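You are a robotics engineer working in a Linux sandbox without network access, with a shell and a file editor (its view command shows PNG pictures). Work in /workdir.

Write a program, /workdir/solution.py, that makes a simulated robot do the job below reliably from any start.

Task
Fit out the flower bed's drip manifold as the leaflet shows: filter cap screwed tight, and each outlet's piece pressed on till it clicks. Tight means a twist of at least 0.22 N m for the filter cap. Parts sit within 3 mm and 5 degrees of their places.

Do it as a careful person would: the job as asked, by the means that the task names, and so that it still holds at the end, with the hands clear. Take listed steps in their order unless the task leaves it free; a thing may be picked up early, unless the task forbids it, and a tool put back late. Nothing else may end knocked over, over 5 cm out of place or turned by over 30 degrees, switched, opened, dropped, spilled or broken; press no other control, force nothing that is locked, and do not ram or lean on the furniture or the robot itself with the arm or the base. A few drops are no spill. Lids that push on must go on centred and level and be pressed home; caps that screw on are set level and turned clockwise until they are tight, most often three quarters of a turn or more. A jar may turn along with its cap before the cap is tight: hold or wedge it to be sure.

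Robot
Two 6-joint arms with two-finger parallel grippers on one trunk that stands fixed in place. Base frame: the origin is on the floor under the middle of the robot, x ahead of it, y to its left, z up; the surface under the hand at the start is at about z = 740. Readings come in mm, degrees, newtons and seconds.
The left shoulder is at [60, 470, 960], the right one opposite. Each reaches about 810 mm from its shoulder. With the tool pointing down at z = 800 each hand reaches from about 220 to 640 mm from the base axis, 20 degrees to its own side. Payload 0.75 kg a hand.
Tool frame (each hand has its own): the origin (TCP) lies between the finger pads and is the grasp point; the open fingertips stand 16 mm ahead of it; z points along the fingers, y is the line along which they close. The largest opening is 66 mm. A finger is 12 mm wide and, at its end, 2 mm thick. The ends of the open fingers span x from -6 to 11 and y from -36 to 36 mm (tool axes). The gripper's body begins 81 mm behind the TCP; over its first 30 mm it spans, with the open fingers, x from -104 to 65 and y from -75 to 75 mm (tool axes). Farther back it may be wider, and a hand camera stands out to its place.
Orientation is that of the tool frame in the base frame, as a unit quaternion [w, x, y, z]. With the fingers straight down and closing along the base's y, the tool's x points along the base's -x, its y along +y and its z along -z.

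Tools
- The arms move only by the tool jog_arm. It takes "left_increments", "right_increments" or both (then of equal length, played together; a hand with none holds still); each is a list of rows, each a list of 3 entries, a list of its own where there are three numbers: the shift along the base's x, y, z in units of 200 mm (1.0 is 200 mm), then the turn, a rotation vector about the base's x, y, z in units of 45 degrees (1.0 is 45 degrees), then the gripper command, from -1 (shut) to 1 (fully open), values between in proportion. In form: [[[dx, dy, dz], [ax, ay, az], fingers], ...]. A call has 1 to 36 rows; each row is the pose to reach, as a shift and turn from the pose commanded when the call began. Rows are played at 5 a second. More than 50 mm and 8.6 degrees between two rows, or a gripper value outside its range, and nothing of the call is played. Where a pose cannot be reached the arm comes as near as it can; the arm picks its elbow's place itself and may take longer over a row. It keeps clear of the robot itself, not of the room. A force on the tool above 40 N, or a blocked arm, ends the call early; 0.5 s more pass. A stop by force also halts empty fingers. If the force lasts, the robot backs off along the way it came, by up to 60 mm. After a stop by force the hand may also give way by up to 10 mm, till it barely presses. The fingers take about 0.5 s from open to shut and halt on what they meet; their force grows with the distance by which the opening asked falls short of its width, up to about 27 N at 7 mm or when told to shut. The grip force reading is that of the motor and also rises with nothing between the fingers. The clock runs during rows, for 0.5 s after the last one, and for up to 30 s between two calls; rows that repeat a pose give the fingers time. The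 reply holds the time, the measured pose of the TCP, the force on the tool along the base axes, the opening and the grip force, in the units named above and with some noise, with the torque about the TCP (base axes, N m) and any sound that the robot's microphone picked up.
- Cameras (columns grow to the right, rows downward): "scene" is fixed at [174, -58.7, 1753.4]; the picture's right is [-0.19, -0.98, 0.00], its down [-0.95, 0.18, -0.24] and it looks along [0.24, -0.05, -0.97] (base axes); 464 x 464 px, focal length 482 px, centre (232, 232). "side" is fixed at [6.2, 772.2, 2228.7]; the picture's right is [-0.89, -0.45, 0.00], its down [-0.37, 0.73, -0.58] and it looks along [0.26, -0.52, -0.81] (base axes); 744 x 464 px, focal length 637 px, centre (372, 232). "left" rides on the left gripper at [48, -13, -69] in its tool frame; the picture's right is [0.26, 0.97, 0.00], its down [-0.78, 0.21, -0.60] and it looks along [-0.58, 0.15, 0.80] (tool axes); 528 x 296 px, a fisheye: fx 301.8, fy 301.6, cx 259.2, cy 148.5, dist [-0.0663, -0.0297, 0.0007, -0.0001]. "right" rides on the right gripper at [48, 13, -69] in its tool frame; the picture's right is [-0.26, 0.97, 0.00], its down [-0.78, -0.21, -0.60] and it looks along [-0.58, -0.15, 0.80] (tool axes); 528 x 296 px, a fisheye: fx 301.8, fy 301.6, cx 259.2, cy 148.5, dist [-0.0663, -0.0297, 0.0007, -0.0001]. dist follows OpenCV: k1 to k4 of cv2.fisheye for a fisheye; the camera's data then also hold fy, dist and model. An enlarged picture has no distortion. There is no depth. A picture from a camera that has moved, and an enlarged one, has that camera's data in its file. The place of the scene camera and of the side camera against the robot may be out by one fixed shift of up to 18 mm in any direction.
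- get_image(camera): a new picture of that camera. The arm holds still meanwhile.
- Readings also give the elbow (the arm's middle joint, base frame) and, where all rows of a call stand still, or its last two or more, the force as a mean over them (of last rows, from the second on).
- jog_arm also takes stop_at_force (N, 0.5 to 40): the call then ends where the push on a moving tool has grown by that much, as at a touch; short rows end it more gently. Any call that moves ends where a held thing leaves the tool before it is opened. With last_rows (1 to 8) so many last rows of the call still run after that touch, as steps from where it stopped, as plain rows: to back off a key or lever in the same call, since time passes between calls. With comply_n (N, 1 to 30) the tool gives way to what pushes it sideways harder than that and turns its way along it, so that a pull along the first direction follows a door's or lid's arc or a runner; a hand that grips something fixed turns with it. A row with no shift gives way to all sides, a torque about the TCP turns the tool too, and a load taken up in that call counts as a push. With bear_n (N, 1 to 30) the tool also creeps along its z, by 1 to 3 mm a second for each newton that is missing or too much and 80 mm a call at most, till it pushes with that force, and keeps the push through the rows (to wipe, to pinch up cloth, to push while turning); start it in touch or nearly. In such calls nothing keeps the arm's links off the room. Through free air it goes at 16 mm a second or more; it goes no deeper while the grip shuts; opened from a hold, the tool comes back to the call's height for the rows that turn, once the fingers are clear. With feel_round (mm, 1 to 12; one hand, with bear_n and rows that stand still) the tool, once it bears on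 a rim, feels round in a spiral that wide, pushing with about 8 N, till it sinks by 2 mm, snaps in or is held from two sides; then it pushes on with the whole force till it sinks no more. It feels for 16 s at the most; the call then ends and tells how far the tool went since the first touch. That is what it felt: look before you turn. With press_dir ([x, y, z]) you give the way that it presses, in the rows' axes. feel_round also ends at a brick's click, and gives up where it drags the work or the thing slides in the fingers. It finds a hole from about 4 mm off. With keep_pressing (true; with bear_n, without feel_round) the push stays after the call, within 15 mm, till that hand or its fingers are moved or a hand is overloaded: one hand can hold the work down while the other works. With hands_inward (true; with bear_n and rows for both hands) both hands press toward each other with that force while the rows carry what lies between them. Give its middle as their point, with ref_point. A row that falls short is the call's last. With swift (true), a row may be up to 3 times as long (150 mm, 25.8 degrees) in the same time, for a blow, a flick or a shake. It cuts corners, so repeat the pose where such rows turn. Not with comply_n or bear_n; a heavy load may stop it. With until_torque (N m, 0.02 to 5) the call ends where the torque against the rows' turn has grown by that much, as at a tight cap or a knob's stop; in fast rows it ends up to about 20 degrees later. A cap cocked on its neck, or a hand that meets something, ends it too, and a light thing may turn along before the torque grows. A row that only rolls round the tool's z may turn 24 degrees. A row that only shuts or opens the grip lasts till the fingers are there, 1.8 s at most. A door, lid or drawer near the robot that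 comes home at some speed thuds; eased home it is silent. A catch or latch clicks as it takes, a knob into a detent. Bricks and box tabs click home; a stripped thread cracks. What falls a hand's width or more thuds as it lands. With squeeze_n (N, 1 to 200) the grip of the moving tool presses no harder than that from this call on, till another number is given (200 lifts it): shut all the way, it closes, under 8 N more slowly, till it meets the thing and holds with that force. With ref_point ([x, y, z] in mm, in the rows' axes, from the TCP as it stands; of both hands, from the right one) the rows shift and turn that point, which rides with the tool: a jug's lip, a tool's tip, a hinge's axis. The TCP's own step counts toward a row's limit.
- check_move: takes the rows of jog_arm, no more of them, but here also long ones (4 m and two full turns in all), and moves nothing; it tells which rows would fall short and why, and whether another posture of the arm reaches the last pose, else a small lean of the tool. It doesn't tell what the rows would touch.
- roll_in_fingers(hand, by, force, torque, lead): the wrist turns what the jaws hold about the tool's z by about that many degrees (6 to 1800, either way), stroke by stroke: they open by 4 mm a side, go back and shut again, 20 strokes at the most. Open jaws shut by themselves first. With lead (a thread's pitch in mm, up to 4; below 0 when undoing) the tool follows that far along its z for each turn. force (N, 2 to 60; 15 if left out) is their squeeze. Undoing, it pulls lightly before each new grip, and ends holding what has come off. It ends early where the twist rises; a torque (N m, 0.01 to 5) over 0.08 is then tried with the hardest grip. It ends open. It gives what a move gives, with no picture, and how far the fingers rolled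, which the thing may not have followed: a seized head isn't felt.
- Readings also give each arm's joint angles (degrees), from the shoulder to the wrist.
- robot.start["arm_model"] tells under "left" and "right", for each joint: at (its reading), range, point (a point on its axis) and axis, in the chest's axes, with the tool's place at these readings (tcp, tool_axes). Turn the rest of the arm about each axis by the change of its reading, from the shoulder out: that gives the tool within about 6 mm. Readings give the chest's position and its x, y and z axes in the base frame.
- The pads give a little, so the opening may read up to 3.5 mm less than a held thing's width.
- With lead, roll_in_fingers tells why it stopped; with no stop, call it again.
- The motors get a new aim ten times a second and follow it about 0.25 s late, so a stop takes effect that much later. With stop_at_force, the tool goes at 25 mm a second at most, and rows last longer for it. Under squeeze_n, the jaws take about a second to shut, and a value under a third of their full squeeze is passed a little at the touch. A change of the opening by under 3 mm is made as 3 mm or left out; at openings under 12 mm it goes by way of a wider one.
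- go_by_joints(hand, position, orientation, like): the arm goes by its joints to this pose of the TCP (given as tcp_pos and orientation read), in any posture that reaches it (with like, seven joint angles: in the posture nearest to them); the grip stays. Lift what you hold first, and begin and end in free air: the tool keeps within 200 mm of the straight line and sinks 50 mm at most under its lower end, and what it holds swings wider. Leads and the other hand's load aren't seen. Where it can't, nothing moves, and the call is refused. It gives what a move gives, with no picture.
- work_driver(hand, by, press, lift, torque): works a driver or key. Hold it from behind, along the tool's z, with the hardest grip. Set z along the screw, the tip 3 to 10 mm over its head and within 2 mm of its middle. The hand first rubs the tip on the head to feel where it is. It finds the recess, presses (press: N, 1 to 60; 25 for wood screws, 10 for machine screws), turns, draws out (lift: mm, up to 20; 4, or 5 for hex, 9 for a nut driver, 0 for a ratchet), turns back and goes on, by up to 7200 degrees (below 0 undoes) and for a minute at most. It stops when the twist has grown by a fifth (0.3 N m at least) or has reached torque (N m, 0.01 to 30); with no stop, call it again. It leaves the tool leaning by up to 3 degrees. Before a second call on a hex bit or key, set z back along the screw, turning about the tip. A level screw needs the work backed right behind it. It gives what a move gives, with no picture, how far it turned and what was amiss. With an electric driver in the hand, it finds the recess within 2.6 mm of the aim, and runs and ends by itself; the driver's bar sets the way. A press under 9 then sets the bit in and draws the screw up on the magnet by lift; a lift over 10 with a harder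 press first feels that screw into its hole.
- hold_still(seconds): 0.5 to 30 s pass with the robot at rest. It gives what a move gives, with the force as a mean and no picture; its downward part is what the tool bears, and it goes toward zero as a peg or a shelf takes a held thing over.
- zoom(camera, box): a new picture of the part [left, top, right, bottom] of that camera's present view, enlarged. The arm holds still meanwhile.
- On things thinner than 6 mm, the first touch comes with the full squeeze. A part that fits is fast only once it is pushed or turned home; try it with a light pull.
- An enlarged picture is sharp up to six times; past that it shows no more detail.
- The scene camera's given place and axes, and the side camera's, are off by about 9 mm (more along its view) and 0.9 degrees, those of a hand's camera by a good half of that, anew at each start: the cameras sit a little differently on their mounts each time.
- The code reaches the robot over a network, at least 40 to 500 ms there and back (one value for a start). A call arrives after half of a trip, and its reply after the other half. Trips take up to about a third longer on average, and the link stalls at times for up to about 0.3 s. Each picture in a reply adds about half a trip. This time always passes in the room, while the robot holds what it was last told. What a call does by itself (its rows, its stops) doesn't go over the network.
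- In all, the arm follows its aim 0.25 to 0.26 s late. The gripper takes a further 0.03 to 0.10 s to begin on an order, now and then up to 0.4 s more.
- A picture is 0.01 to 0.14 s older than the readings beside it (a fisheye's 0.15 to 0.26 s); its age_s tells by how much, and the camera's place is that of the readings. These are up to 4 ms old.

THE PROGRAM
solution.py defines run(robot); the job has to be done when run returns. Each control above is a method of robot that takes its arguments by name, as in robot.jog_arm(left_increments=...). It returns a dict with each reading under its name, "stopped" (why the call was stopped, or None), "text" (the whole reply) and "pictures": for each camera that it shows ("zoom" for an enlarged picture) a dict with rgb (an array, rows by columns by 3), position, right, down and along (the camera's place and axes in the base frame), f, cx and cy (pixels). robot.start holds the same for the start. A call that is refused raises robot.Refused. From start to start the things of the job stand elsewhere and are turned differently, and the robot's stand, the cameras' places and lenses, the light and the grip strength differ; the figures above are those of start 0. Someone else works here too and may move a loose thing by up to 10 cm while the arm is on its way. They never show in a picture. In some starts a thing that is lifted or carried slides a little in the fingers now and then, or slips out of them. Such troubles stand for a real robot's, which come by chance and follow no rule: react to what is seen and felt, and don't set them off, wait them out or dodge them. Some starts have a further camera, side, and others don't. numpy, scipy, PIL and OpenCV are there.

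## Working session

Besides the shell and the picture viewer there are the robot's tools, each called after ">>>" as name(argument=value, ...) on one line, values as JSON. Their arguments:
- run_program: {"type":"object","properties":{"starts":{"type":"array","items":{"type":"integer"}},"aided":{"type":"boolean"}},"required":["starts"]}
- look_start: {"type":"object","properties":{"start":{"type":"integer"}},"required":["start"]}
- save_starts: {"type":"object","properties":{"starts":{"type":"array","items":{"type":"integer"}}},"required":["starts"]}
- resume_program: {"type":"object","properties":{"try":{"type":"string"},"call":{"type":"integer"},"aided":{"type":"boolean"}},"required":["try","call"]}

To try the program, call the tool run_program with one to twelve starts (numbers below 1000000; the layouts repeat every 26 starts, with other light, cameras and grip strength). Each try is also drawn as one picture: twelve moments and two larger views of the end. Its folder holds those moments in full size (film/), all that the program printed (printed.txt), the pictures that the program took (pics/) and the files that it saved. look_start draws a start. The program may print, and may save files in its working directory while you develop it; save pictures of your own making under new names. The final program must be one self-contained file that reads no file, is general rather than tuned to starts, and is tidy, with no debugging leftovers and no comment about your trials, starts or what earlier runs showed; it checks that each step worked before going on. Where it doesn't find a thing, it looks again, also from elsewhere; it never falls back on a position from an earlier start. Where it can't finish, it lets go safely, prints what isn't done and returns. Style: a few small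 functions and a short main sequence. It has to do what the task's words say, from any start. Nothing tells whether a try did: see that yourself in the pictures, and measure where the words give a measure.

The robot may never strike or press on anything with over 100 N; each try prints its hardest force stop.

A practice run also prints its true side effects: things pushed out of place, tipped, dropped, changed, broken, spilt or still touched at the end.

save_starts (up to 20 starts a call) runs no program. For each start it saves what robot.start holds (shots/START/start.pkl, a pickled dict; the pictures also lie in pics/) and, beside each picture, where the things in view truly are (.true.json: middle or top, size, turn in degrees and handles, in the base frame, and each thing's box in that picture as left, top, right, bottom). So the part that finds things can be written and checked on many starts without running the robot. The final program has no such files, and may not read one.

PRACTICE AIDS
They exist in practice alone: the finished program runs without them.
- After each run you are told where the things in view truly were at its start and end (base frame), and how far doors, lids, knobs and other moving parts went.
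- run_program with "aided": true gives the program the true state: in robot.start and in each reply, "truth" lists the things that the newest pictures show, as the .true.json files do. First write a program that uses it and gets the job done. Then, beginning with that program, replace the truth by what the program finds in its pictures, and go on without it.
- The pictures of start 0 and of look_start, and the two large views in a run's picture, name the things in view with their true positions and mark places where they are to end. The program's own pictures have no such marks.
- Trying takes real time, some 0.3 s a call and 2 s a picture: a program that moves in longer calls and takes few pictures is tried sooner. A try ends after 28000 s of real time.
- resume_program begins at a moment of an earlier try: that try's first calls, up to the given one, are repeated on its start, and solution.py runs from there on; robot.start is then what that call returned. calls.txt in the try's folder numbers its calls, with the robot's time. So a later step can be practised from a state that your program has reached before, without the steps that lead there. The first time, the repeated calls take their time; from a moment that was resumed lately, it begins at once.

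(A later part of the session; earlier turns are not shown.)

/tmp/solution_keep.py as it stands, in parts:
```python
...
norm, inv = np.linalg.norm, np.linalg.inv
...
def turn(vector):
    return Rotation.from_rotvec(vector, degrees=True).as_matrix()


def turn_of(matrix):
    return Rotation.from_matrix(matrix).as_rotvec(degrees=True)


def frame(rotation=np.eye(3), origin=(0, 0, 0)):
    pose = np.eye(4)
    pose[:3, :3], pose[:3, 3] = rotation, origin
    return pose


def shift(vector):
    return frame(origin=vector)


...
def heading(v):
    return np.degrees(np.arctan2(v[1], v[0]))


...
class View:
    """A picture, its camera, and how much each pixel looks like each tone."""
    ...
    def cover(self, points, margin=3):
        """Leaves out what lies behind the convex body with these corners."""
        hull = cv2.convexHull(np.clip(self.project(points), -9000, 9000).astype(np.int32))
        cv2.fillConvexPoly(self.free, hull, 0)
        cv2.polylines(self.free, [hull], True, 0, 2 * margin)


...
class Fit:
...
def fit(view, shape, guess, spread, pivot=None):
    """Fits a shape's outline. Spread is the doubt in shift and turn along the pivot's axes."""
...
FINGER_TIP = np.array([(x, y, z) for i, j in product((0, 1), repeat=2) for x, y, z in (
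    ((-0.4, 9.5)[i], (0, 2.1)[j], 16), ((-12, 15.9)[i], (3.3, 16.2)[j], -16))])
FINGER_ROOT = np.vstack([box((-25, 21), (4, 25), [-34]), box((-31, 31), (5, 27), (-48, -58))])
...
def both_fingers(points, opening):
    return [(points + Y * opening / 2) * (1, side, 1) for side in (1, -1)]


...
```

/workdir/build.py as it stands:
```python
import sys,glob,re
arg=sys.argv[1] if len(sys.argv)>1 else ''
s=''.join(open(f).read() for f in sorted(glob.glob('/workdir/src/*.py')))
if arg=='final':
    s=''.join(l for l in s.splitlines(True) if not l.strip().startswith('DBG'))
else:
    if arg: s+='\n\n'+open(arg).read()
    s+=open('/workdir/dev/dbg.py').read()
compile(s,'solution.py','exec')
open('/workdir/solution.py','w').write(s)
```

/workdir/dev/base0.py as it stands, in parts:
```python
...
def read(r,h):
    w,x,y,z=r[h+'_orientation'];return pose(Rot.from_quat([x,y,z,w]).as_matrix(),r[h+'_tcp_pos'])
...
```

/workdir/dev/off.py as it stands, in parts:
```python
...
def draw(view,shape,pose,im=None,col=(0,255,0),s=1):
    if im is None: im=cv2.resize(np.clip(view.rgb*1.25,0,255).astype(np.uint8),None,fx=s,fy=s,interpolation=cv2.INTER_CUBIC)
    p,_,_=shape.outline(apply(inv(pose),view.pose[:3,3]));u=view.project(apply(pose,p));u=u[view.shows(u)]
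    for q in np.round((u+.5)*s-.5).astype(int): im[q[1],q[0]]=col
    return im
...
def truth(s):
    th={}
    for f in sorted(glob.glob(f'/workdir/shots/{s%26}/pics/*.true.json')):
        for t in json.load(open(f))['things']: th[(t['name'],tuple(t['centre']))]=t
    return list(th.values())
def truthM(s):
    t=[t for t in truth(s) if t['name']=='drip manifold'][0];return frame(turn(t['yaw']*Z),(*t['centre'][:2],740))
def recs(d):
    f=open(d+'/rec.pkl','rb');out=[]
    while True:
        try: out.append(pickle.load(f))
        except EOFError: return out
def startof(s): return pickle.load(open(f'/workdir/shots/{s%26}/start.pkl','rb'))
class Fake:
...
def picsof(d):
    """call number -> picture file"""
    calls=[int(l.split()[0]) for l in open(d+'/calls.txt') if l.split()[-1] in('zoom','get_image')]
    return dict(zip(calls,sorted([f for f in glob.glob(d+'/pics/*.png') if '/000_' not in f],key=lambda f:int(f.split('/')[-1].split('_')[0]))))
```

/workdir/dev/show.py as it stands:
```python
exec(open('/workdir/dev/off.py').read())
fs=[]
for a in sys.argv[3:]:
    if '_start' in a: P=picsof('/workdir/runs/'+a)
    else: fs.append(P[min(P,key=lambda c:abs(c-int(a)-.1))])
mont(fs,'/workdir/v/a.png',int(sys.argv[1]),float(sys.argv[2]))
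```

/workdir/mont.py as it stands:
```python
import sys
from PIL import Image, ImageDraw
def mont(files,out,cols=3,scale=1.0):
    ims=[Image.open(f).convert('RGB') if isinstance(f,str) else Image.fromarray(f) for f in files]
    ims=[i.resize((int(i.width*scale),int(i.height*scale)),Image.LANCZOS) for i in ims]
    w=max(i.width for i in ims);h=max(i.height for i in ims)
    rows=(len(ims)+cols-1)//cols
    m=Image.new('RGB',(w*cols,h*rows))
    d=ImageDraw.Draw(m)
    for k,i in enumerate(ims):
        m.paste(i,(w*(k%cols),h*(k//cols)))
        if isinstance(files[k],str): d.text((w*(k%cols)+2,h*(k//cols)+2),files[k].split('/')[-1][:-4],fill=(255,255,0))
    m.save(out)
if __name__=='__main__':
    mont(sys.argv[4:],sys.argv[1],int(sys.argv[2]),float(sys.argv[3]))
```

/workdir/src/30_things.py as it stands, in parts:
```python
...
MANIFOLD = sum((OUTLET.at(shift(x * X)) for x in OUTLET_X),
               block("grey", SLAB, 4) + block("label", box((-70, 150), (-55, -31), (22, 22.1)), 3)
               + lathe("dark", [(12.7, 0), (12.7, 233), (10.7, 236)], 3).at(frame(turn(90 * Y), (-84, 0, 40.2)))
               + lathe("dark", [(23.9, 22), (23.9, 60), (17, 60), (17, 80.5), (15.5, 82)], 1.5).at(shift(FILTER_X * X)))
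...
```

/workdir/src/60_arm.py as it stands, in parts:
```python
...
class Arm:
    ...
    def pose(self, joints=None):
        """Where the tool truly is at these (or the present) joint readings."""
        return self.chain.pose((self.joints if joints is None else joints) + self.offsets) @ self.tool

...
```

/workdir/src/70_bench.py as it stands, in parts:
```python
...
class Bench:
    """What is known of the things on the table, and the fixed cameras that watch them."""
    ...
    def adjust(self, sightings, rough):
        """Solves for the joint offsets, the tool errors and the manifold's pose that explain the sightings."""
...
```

View /workdir/v/a.png

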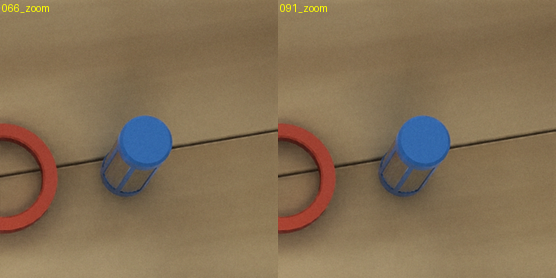

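```bash
cd /workdir && for s in 1 7; do grep -E "gripped|hold seal" runs/025_start$s/log.txt | awk '/gripped/{printf "\n%s F%s |", $4,$5} /hold/{$1=$2=$3=$4=$5=$7=""; printf "%s |",$0}' | sed 's/  */ /g; s/width//g'; done; echo; grep -E "camera|calibrated|mount|furniture|moved" runs/023_start9/log.txt | head -12 | cut -c1-300; grep sighting runs/023_start9/log.txt | awk '{printf "%s %s, ",$5,$6}'
```

```text
39.30 F1.00 | 0.80 [ 0.8 -0.1 -0.7 -0.8 -0.7 1.6]  39.30 0.80 | 0.80 [ 0. -0. -0. -0.1 0.1 1.8]  39.30 0.90 |
37.20 F1.30 | 0.76 [ 0.9 -0.2 -1. -1.4 -0.6 0.5]  37.10 1.10 | 0.77 [ 0. -0.1 -0. 0.1 0.1 1. ]  37.20 0.90 |
31.50 F3.30 | 0.75 [ 0.1 -0.2 -1.1 -1.6 -0.7 0.1]  31.50 2.50 | 0.78 [-0.1 -0.1 0.1 -0.6 0. 0.8]  31.50 2.60 |
39.60 F0.90 | 0.74 [ 1.5 -0.1 -1. -1.2 -0.4 0.5]  39.60 0.90 | 0.76 [ 0.1 -0.1 -0.1 0.1 0.1 0.6]  39.60 0.70 |
37.10 F1.20 | 0.74 [ 0.6 -0.2 -1.4 -1.4 -0.5 0.5]  37.10 1.00 | 0.74 [ 0.1 -0.1 -0.1 0.3 0.2 0.9]  37.10 1.00 |
31.80 F2.80 | 0.75 [ 0.7 -0.1 -1. -1.9 -0.6 0.3]  31.80 2.40 | 0.77 [ 0. -0.1 -0.1 0.2 0.1 0.9]  31.80 2.90 |
41.10 F1.00 | 0.38 [ 4.5 0.1 10.9 -4.1 7.7 -1.5]  40.80 0.00 |
37.10 F1.40 | 0.75 [ 0.8 -0.2 -1. -1.1 -0.4 0.2]  37.10 1.10 | 0.74 [ 0. -0.1 -0. -0.2 0.1 0.8]  37.10 1.30 |
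31.70 F2.90 | 0.78 [ 0.7 -0.2 -1.1 -1.5 -0.7 0.2]  31.70 2.60 | 0.79 [ 0.1 -0.1 -0.1 0.2 0.1 0.7]  31.70 2.90 |
41.10 F0.70 | 0.50 [ 4.4 -1. 8. -1.8 15.6 -4.2]  40.80 0.00 |
37.20 F1.20 | 0.75 [ 1.1 -0.2 -1. -1. -0.5 0.3]  37.20 1.40 | 0.76 [-0. -0.1 -0. -0.3 0. 0.8]  37.20 1.30 |
32.00 F2.50 | 0.76 [ 0.7 -0.2 -0.9 -1.6 -0.5 0.2]  32.00 2.30 | 0.78 [ 0. -0.1 -0. -0. 0. 0.7]  32.00 2.40 |
40.80 F0.60 | 0.51 [ 4.7 -1.5 8.3 -0.7 16.4 -4.8]  40.60 0.00 |
37.00 F1.10 | 0.76 [ 1.4 -0.2 -1.3 -1.2 -0.6 0.5]  37.00 1.10 | 0.76 [ 0.1 -0.1 -0.2 0.1 0.2 0.8]  37.00 1.20 |
31.50 F3.40 | 0.77 [ 0.6 -0.2 -0.9 -1.3 -0.5 0.2]  31.50 3.00 | 0.78 [ 0. -0.1 -0. -0.2 0.1 0.7]  31.50 3.30 |
41.30 F0.10 | 0.54 [ 3. -1.4 6.7 -1.6 11. -5.4]  41.00 0.10 |
37.40 F0.50 | 0.49 [ 3.9 -0.9 -0.8 -2.7 16.9 -4.4]  37.00 0.20 | 0.51 [ 0. -0.3 0.7 -3.1 -0.3 -1. ]  37.00 0.10 |
33.40 F2.20 | 0.70 [-0.5 -0.5 -1.3 -2.6 1. 0.6]  33.40 1.10 | 0.73 [-0.1 -0.2 0.3 0.2 -0.4 1.7]  33.40 2.20 |
40.60 F0.60 | 0.66 [-1. -0.5 -0.9 -1.5 1.4 0.4]  40.60 0.20 | 0.67 [-0. -0.1 0. 0.1 0. 1. ]  40.60 0.20 |
37.40 F1.30 | 0.68 [-0.5 -0.4 0.6 -1.8 1.7 -0.4]  37.30 0.90 | 0.70 [-0.1 -0.2 0.4 -0.4 -0.5 0.9]  37.30 0.90 |
31.70 F2.40 | 0.73 [-0.7 -0.3 -0.9 -2. -1. 0.7]  31.70 2.90 | 0.76 [-0.1 -0.2 0.1 0.5 -0.1 1.4]  31.70 2.50 |
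41.00 F1.10 | 0.57 [ 5.8 -1.1 11.6 -1.3 11. -5.7]  40.60 0.00 |
37.10 F1.20 | 0.69 [-1.1 -0.4 -1.5 -0.4 -1.1 2.5]  37.10 1.40 | 0.73 [-0.1 -0.1 0.2 0.3 0. 2.8]  37.10 1.60 |
31.70 F2.20 | 0.75 [-0.8 -0.3 -0.5 -1.4 -1.2 0.3]  31.70 2.90 | 0.77 [-0. -0.1 0.1 0.1 -0. 0.8]  31.70 2.70 |
40.60 F0.10 | 0.55 [ 6.7 -1.3 6.3 -2.1 12.6 -5.5]  40.60 0.10 |
37.00 F0.00 | 0.71 [ 0.6 -0.3 3.4 -0.8 -0.7 -0.3]  37.00 1.70 | 0.74 [-0.2 -0.1 0.7 -0.5 -0.2 0.5]  37.00 1.00 |
31.40 F2.60 | 0.74 [-0.3 -0.3 -0.3 -2.3 -1.1 0.7]  31.40 3.00 | 0.76 [-0.1 -0.1 0.2 0.8 -0.3 1.4]  31.40 2.40 |
39.80 F2.20 | 0.51 [ 6.4 -1.2 5.9 -2.5 14.5 -4.9]  39.20 0.00 |
37.80 F2.50 |
33.60 F1.80 | 0.74 [-1.1 -0.3 -0.7 -2.1 -1.1 0. ]  33.60 1.70 | 0.76 [-0. -0.1 0.1 0.2 -0.1 0.7]  33.60 2.50 |
#7 18s furniture scene 0.75 [479.66 -18.32 756.78] -88.63 0.90 [625.97  83.57 749.28] 3.17
#11 30s mount left 0.62 [ 54.43 -10.49 -77.76]
#14 38s mount left 0.95 [ 54.32 -10.78 -77.59]
#26 76s mount right 0.82 [ 50.19  12.96 -71.68]
#29 83s mount right 0.95 [ 50.13  13.11 -71.71]
#47 136s furniture scene 0.76 [479.71 -18.33 757.  ] -88.63 0.90 [625.99  83.59 749.39] 3.16
#47 136s moved meanwhile 0.05
#47 136s calibrated [517.89   6.03 740.  ] -87.31 [([-1.31,  0.36, -0.2 , -3.83, -0.24,  0.17]), ([-2.02, -0.27,  0.3 ,  2.26, -3.25, -4.24])] [([ 0.76,  1.17, -1.22]), ([-0.18, -2.16, -1.45])] [3.85 2.27 1.58 1.95 1.45 1.26]
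#48 136s camera scene 0.51
#49 136s camera side 0.82
#71 182s furniture scene 0.73 [519.5  -30.26 740.03] -87.37 0.91 [664.02  74.66 737.42] 4.56
#91 218s furniture scene 0.73 [519.5  -30.27 740.03] -87.36 0.91 [664.    74.64 737.4 ] 4.57
0.78 619.52, 0.63 690.02, 0.65 559.84, 0.75 807.91, 0.82 734.75, 0.65 594.70, 0.62 576.47, 0.56 657.19, 0.72 712.33, 0.51 561.08, 0.65 434.00, 0.54 488.25, 0.59 410.14, 0.60 415.12, 
```

```bash
cd /workdir; sed -i 's/shut=41/shut=35/' src/30_things.py; python3 build.py; sed -n 1,75p dev/off.py; grep -h calibrated runs/02[135]*/log.txt | sed 's/.*\] \[\([0-9. ]*\)\]$/\1/' | tr '\n' ';'; grep sighting runs/023_start9/log.txt | cut -c1-110
```

```text
import sys,glob,pickle,time;sys.path[:0]=['/workdir/dev','/workdir']
from cam import *
from mont import mont
LAST={}
def DBG_FIT(view,shape,guess,res,terms,support,ch): LAST.update(terms=terms,support=support,change=ch)
def DBG(*a): pass
def DBG_IMG(*a): pass
DBG_LOOK=DBG_NOTE=DBG_FOLLOW=DBG_SAVE=DBG_IMG
for f in sorted(glob.glob('/workdir/src/*.py')): exec(compile(open(f).read(),f,'exec'))
def draw(view,shape,pose,im=None,col=(0,255,0),s=1):
    if im is None: im=cv2.resize(np.clip(view.rgb*1.25,0,255).astype(np.uint8),None,fx=s,fy=s,interpolation=cv2.INTER_CUBIC)
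    p,_,_=shape.outline(apply(inv(pose),view.pose[:3,3]));u=view.project(apply(pose,p));u=u[view.shows(u)]
    for q in np.round((u+.5)*s-.5).astype(int): im[q[1],q[0]]=col
    return im
def bundle(make,dims,items,free,iters=6,prior=3.):
    """items: list of [view,pose,spread,pivot]; refines dims and poses together"""
    for it in range(iters):
        sh=make(dims);n=len(free);H=np.eye(n)/prior**2;g=np.zeros(n);shares=[]
        ds=[]
        for k in free:
            for e in (.003,-.003):
                s2=make({**dims,k:dims[k]+e})
                if s2.edges.shape==sh.edges.shape: ds.append((s2.edges[:,:3]-sh.edges[:,:3])/e);break
        from scipy.spatial import cKDTree
        tree=cKDTree(sh.edges[:,:3]);back=[]
        for item in items:
            view,pose,spread,pivot=item;spread=np.array(spread,float)
            st,off,mv,pix,tones=edge_terms(view,sh,pose,pivot,spread,1.0)
            p,out,_=sh.outline(apply(inv(pose),view.pose[:3,3]));seen=view.shows(view.project(apply(pose,p)));p=p[seen];out=out[seen];idx=tree.query(p)[1]
            P=apply(pose,p);O=out@pose[:3,:3].T
            t=unit(view.project(P+.1*np.cross(O,unit(P-view.pose[:3,3])))-pix);nn=t[:,::-1]*[1,-1]
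            sc=abs(((view.project(P+.01*O)-pix)*nn).sum(1))*100
            D=np.stack([(d[idx]*out).sum(1)*sc for d in ds],1)
            wd=np.maximum(1.2,sc*2.0*0.6**it)[:,None]
            near=st*np.exp(-.5*(off/wd)**2);peak=st**2*(abs(off-off[near.argmax(1)][:,None])<1.6)+1e-9;found=(peak*off).sum(1)/peak.sum(1)
            w=near.max(1)/(1+(found/wd[:,0])**2);shares.append(near.max(1).mean())
            A=inv(mv.T*w@mv+np.eye(6));B=mv.T*w@D;a=mv.T@(w*found)
            H+=D.T*w@D-B.T@A@B;g+=D.T@(w*found)-B.T@A@a;back.append((A,B,a,spread))
        x=np.linalg.solve(H,g)
        for k,v in zip(free,x): dims[k]+=v
        for item,(A,B,a,spread) in zip(items,back): item[1]=nudged(item[3],A@(a-B@x)*spread)@item[1]
    print({k:round(float(v),2) for k,v in dims.items()},np.array(shares))
def defish(p,f=300,n=528,cy=330):
    u,v=np.meshgrid((np.arange(n)+.5-264)/f,(np.arange(n)+.5-cy)/f);r=np.hypot(u,v);t=np.arctan(r);k=p['dist'];td=t*(1+k[0]*t**2+k[1]*t**4+k[2]*t**6+k[3]*t**8)
    im=cv2.remap(p['rgb'],(p['cx']-.5+p['f']*td*u/r).astype(np.float32),(p['cy']-.5+p['fy']*td*v/r).astype(np.float32),cv2.INTER_CUBIC,borderMode=cv2.BORDER_REPLICATE)
    return {**p,'rgb':im,'f':f,'cx':264,'cy':cy}
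def readp(r,h):
    w,x,y,z=r[h+'_orientation'];return frame(Rotation.from_quat([x,y,z,w]).as_matrix(),r[h+'_tcp_pos'])
def truth(s):
    th={}
    for f in sorted(glob.glob(f'/workdir/shots/{s%26}/pics/*.true.json')):
        for t in json.load(open(f))['things']: th[(t['name'],tuple(t['centre']))]=t
    return list(th.values())
def truthM(s):
    t=[t for t in truth(s) if t['name']=='drip manifold'][0];return frame(turn(t['yaw']*Z),(*t['centre'][:2],740))
def recs(d):
    f=open(d+'/rec.pkl','rb');out=[]
    while True:
        try: out.append(pickle.load(f))
        except EOFError: return out
def startof(s): return pickle.load(open(f'/workdir/shots/{s%26}/start.pkl','rb'))
class Fake:
    def __init__(s,n): s.start=startof(n)
def true_bench(s):
    b=Bench(Fake(s));b.manifold=truthM(s)
    f=find_leaflet(b.cameras['scene']);b.leaflet=frame(turn(heading(f.pose[:3,0])*Z),(*f.pose[:2,3],TABLE))
    order={'filter screen':[SCREEN],'sealing ring':[RING],'filter cap':[CAP],'dripper':[RED_DRIPPER,GREEN_DRIPPER,RED_DRIPPER],'sprayer':[SPRAYER],'bubbler':[BUBBLER],'stopper':[STOPPER]}
    for t in truth(s):
        if order.get(t['name']):
            k=order[t['name']].pop(0)
            b.loose.append(Part(k,resting(k,t['centre'],90 if t['tilt']>45 else 0,t['yaw']+(-102 if k is SPRAYER else 180))))
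    return b
STEPS_=[(SCREEN,FILTER_X),(RING,FILTER_X),(CAP,FILTER_X),*zip(OUTLET_PIECES,OUTLET_X)]
def picsof(d):
    """call number -> picture file"""
0.88 0.34 0.6  0.99 0.71 0.62;0.68 0.51 0.87 0.82 0.48 0.19;0.44 0.31 0.76 1.49 0.39 0.31;0.76 0.6  0.94 1.87 0.49 0.62;0.84 0.49 1.29 1.94 0.5  0.52;0.44 0.54 0.78 1.63 0.66 0.48;0.33 0.34 0.75 1.61 0.46 0.27;0.46 0.32 0.72 1.29 0.43 0.29;0.53 0.66 0.51 1.76 0.52 0.44;0.7  0.6  0.73 1.43 0.88 0.8 ;0.56 0.76 0.71 1.2  0.57 0.59;3.85 2.27 1.58 1.95 1.45 1.26;0.41 0.66 0.82 1.6  0.67 0.51;0.67 0.63 0.65 1.49 0.86 0.76;#12 30s sighting left 0.78 619.52 [ 61.34  36.79  74.96 -22.79  53.07  58.56]
#15 38s sighting left 0.63 690.02 [ 17.32  44.22  48.16  27.94  90.07 -97.01]
#17 46s sighting left 0.65 559.84 [ 43.75  -0.14 118.95   2.73  36.59   0.29]
#19 51s sighting left 0.75 807.91 [ 29.66  25.71  94.54  30.43  45.92 -65.96]
#21 56s sighting left 0.82 734.75 [ 41.41  50.21  49.42  23.95  63.44 -53.28]
#23 60s sighting left 0.65 594.70 [42.85 25.89 65.6   3.58 88.57 -1.41]
#27 76s sighting right 0.62 576.47 [45.76 26.46 93.79  0.18 35.28  0.04]
#30 83s sighting right 0.56 657.19 [ 17.25  42.39  52.36  19.22  90.36 -88.5 ]
#33 94s sighting right 0.72 712.33 [ 69.31  44.61  48.14 -27.89  94.53 103.06]
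#35 103s sighting right 0.51 561.08 [ 20.59  12.01 102.87  24.02  56.38 -64.75]
#37 108s sighting right 0.65 434.00 [ 42.93  -0.62 119.58  -4.17  39.01   7.4 ]
#39 114s sighting right 0.54 488.25 [ 42.23  45.11  60.12  18.36  61.4  -48.69]
#41 120s sighting right 0.59 410.14 [ 64.99  13.36 100.92 -29.44  58.77  76.4 ]
#43 126s sighting right 0.60 415.12 [49.28 31.12 57.76 -3.3  94.65 46.89]
```

```bash
cd /workdir && cat > dev/t_cal.py <<'E'
exec(open('/workdir/dev/data.py').read())
np.set_printoptions(precision=1,suppress=True,linewidth=200)
run=sys.argv[1];s=int(run.split('start')[1]);d='/workdir/runs/'+run
b=Bench(Fake(s));M=truthM(s);A={a.side:a for a in b.arms}
S=[x for n,c,x in recs(d) if n=='sightings'][-1]
for side,q,T in S:
    e=inv(M)@A[side].pose(q)@T
    print(side,e[:3,3],turn_of(e[:3,:3]))
E
python3 dev/t_cal.py 023_start9; python3 dev/show.py 4 0.6 023_start9 12 15 17 23 27 30 37 41
```

```text
left [-8.1 -6.8 -6.6] [-2.5 -0.9  1. ]
left [14.2 -4.4 22.6] [-1.8 -4.4 -0. ]
left [-2.  -2.4  1.5] [-1.8 -2.   1.2]
left [ 1.9  4.8 13.7] [-1.3 -3.   1.4]
left [ 2.3 -1.   7.2] [-2.  -3.   0.1]
left [  8.9 -18.    5.3] [-3.1 -2.8 -0.4]
right [-22.2  -2.5 -13.3] [-1.8 -2.8 -0.5]
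right [-20.6  -8.5 -14.6] [-3.5 -3.3 -0.3]
right [24.2 13.4 10.6] [ 2.5 -2.8 -2.9]
right [-16.4   0.6 -20.2] [-1.3 -2.5 -0.5]
right [-12.4  19.5   0.5] [ 3.1 -2.2 -1.8]
right [-5.9  6.7 -7.4] [-0.1 -3.7 -1.9]
```

View /workdir/v/a.png

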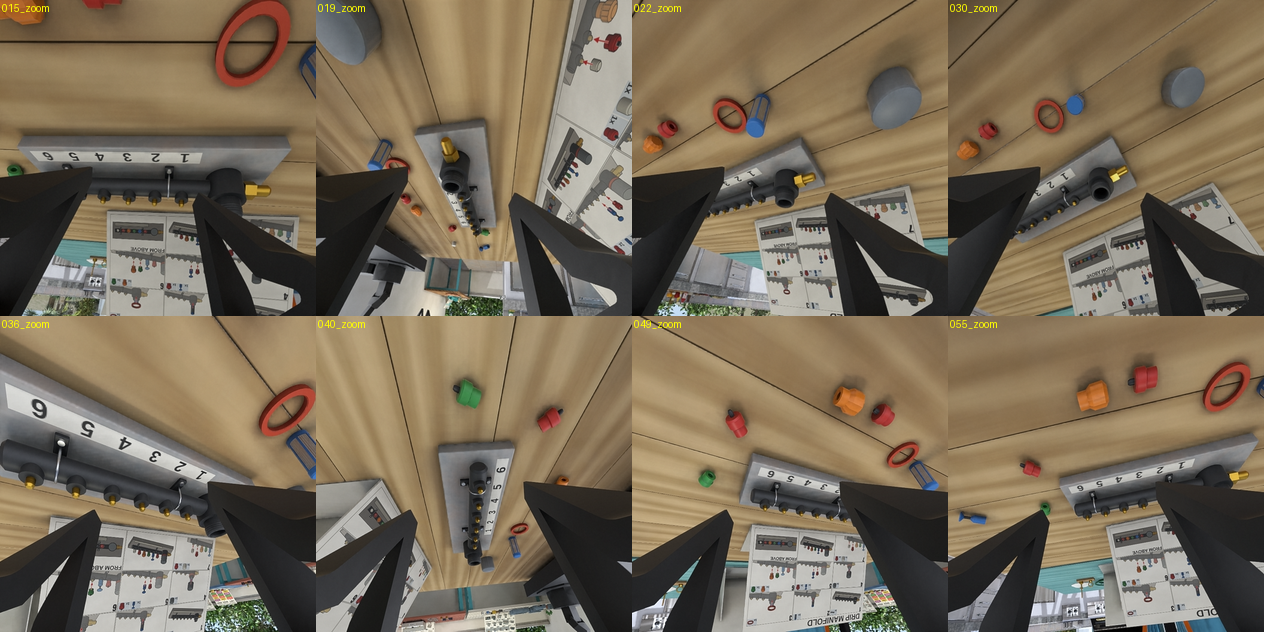

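```bash
cd /workdir && python3 dev/t_cal.py 023_start0 | head -12; cat > /tmp/a.py <<'E'
exec(open('/workdir/dev/data.py').read())
np.set_printoptions(precision=2,suppress=True,linewidth=200)
for s in (9,0,25):
    st=startof(s);print(s,st['chest position'],st['chest axes'],[(t['centre'],t['tilt'],t['yaw']) for t in truth(s) if 'drip man' in t['name']])
E
python3 /tmp/a.py
```

```text
left [-3.6  0.3 -0.6] [ 1.5  1.3 -1.4]
left [-2.2 -7.  -2. ] [ 0.1  0.4 -1.7]
left [-1.4 -2.4 -0.3] [ 0.2  0.3 -1.7]
left [-1.9 -3.3 -5.7] [ 0.5  1.  -1.7]
left [-3.5 -0.4 -3.9] [ 1.7  1.2 -1.7]
left [-3.5 -0.2 -1.3] [ 0.8  1.1 -1.5]
right [ 2.6  9.3 -0.4] [ 3.3 -1.9 -2. ]
right [-3.4  5.7  5.4] [ 2.6 -0.5 -0.4]
right [ 12.4   5.5 -26. ] [ 0.1 -4.  -2. ]
right [-18.1   6.6  14.8] [ 4.6  1.5 -0.3]
right [ 11.1   2.1 -16.3] [ 0.7 -2.9 -1. ]
right [-13.9  10.   14. ] [ 5.1  1.4 -1.5]
9 [-0.1, -0.1, 959.9] [[1.0, -0.0002, 0.0], [0.0002, 1.0, 0.0], [0.0, 0.0, 1.0]] [([501.0, -17.0, 781.0], 0, -88.0)]
0 [0.0, 0.0, 959.8] [[1.0, -0.0002, 0.0], [0.0002, 1.0, 0.0], [0.0, 0.0, 1.0]] [([477.0, -85.0, 781.0], 0, -91.0)]
25 [-0.1, -0.1, 960.1] [[1.0, -0.0002, 0.0], [0.0002, 1.0, 0.0], [0.0, 0.0, 1.0]] [([542.0, -54.0, 781.0], 0, -89.0)]
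```

```bash
cd /workdir && cat > /tmp/a.py <<'E'
exec(open('/workdir/dev/data.py').read())
np.set_printoptions(precision=1,suppress=True,linewidth=200)
run='023_start9';s=9;d='/workdir/runs/'+run
b=Bench(Fake(s));M=truthM(s);A={a.side:a for a in b.arms}
S=[x for n,c,x in recs(d) if n=='sightings'][-1]
for a in b.arms: a.mount=Fit(frame())
for rough in (M,frame(turn(-88.63*Z),(479.7,-18.3,740))):
    m=b.adjust([(A[side],q,T) for side,q,T in S],rough)
    print(b.manifold[:3,3],heading(b.manifold[:3,0]),[a.offsets for a in b.arms],(m**2).sum())
    for side,q,T in S:
        e=inv(b.manifold)@A[side].pose(q)@T
        print('  ',side,e[:3,3],turn_of(e[:3,:3]))
E
python3 /tmp/a.py
```

```text
[517.9   6.  740. ] -87.28754257249844 [array([-1.3,  0.4, -0.2, -3.8, -0.2,  0.2]), array([-2. , -0.3,  0.3,  2.3, -3.3, -4.3])] 398.2819552479665
   left [1.1 1.8 1.2] [0.3 0.4 0.1]
   left [ 1.8 -0.7 -2.9] [-0.6 -0.4  0.6]
   left [ 1.5 -1.7 -1.6] [0.3 0.2 0. ]
   left [-0.4  0.6  0.3] [0.1 0.  0.2]
   left [-1.2  6.6  0.9] [ 0.3 -0.   0.2]
   left [-0.  -2.9  0.2] [-0.7 -0.1  0.3]
   right [ 0.7  0.9 -0.2] [ 0.1 -0.6 -0.5]
   right [-0.1  0.2  0.8] [ 0.1 -0.3 -0.2]
   right [28.4  1.5 -0. ] [ 0.2 -0.4 -0.3]
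   right [-1.4 -2.  -1.9] [ 0.4 -0.3 -0.2]
   right [-5.1  0.1 -0.8] [ 1.6 -0.1 -0.1]
   right [-5.2 -1.1  1.4] [-0.2  0.5 -0.2]
[517.9   6.  740. ] -87.30835118769365 [array([-1.3,  0.4, -0.2, -3.8, -0.2,  0.2]), array([-2. , -0.3,  0.3,  2.3, -3.3, -4.2])] 402.6525066015659
   left [1.1 1.8 1.2] [0.3 0.4 0.2]
   left [ 1.8 -0.7 -2.9] [-0.6 -0.4  0.6]
   left [ 1.5 -1.7 -1.6] [0.3 0.2 0. ]
   left [-0.4  0.6  0.3] [0.1 0.  0.2]
   left [-1.2  6.7  0.9] [ 0.3 -0.   0.2]
   left [ 0.  -2.9  0.2] [-0.7 -0.1  0.3]
   right [ 0.7  0.9 -0.2] [ 0.1 -0.6 -0.5]
   right [-0.1  0.3  0.8] [ 0.1 -0.3 -0.2]
   right [28.4  1.5  0. ] [ 0.2 -0.4 -0.3]
   right [-1.4 -2.  -1.9] [ 0.4 -0.3 -0.2]
   right [-5.   0.1 -0.8] [ 1.6 -0.1 -0.1]
   right [-5.2 -1.1  1.4] [-0.2  0.5 -0.2]
```

```bash
cd /workdir && cat > /tmp/a.py <<'E'
exec(open('/workdir/dev/data.py').read())
np.set_printoptions(precision=1,suppress=True,linewidth=200)
run='023_start9';s=9;d='/workdir/runs/'+run
b=Bench(Fake(s));M=truthM(s);A={a.side:a for a in b.arms};P=picsof(d)
S=[x for n,c,x in recs(d) if n=='sightings'][-1]
calls=[int(l.split()[0][1:]) for l in open(d+'/log.txt') if ' sighting ' in l and float(l.split()[4])>.55]
mounts={'left':(54.32,-10.78,-77.59),'right':(50.13,13.11,-71.71)}
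ims=[];S2=[];rng=np.random.default_rng(0)
for c,(side,q,T) in zip(calls,S):
    a=A[side];mt=frame(a.given_mount[:3,:3],mounts[side]);f=P[c]
    p=json.load(open(f[:-4]+'.json'));p['rgb']=np.array(Image.open(f).convert('RGB'))
    v=View(p,a.wood,mt)
    for finger in both_fingers(FINGER_TIP,66)+both_fingers(np.vstack([FINGER_TIP[1::2],FINGER_ROOT]),66): v.cover(finger)
    r0=fit(v,MANIFOLD,T,(.3,.3,.3,.1,.1,.1),frame());best_=r0
    for k in range(8):
        r=fit(v,MANIFOLD,T@shift(rng.normal(0,(14,5,5))),(10,6,6,2,2,2));r=fit(v,MANIFOLD,r.pose,(3,3,3,1,1,1))
        if r.share>best_.share: best_=r
    e=inv(T)@best_.pose
    print(c,side,round(r0.share,2),round(best_.share,2),e[:3,3],turn_of(e[:3,:3]))
    S2.append((a,q,best_.pose))
    if c in(21,33,41):
        cv2.imwrite('/tmp/c%d.png'%c,draw(v,MANIFOLD,best_.pose,draw(v,MANIFOLD,T,col=(255,0,255)))[150:,:,::-1]);ims.append('/tmp/c%d.png'%c)
for a in b.arms: a.mount=Fit(frame())
m=b.adjust(S2,M);print(b.manifold[:3,3],heading(b.manifold[:3,0]),[a.offsets for a in b.arms],(m**2).sum())
for a,q,T in S2:
    e=inv(b.manifold)@a.pose(q)@T;print('  ',a.side,e[:3,3],turn_of(e[:3,:3]))
mont(ims,'/workdir/v/a.png',3,1)
E
python3 /tmp/a.py
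```

```text
12 left 0.77 0.78 [ 2.1 -0.6 -0.2] [-0.2 -0.5 -0.2]
15 left 0.63 0.63 [-1.2 -2.8 -0.5] [-0.5  0.2 -0.1]
17 left 0.64 0.65 [ 2.1 -2.2  0.4] [-0.4 -0.4 -0.2]
19 left 0.75 0.75 [ 0.4 -2.3 -0.1] [-0.5 -0.1 -0.2]
21 left 0.81 0.82 [ 0.1 -1.9 -0.3] [-0.5 -0.  -0.2]
23 left 0.65 0.66 [ 2.  -1.9  0.3] [-0.4 -0.4  0.1]
27 right 0.62 0.62 [-0.9 -0.1  0.7] [0.1 0.2 0.2]
30 right 0.56 0.78 [35.5 -1.2  1.1] [-0.1  0.3  0.1]
33 right 0.71 0.72 [-0.4  1.   0.8] [ 0.2 -0.1  0.2]
37 right 0.65 0.7 [35.6 -0.3  1.3] [ 0.2 -0.2 -0.2]
41 right 0.59 0.75 [35.4  0.   1.1] [-0.  -0.2 -0.1]
43 right 0.6 0.76 [35.5  0.7  0.9] [-0.  -0.3 -0.1]
[508.3  -9.7 740. ] -87.1770045194861 [array([ 0.4,  0.6, -0.6, -3.8, -0.3,  1.6]), array([-0.1,  0. , -0.1,  2.4, -3.2, -2.7])] 272.1647514050383
   left [ 0.8 -0.3  1.1] [ 0.2 -0.1 -0.1]
   left [ 1.9 -0.5 -3.2] [-0.7 -0.4  0.4]
   left [ 0.5  0.3 -0.3] [ 0.1 -0.1 -0.2]
   left [-0.4  0.5  0.6] [-0.  -0.1 -0. ]
   left [-1.1  0.9  0.8] [ 0.1 -0.1 -0. ]
   left [-1.5 -1.1 -0.7] [-0.4  0.1  0. ]
   right [-34.1  -0.5   0.1] [-0.1 -0.1 -0.1]
   right [0.5 0.1 1.4] [-0.1 -0.   0.2]
   right [-1.1  0.4 -0.8] [0.5 0.  0.1]
   right [ 2.3  0.1 -0. ] [ 0.4 -0.1 -0.2]
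   right [-0.   0.4 -0.2] [1.4 0.1 0. ]
   right [ 0.3 -0.6 -0.3] [-0.2 -0.   0.1]
```

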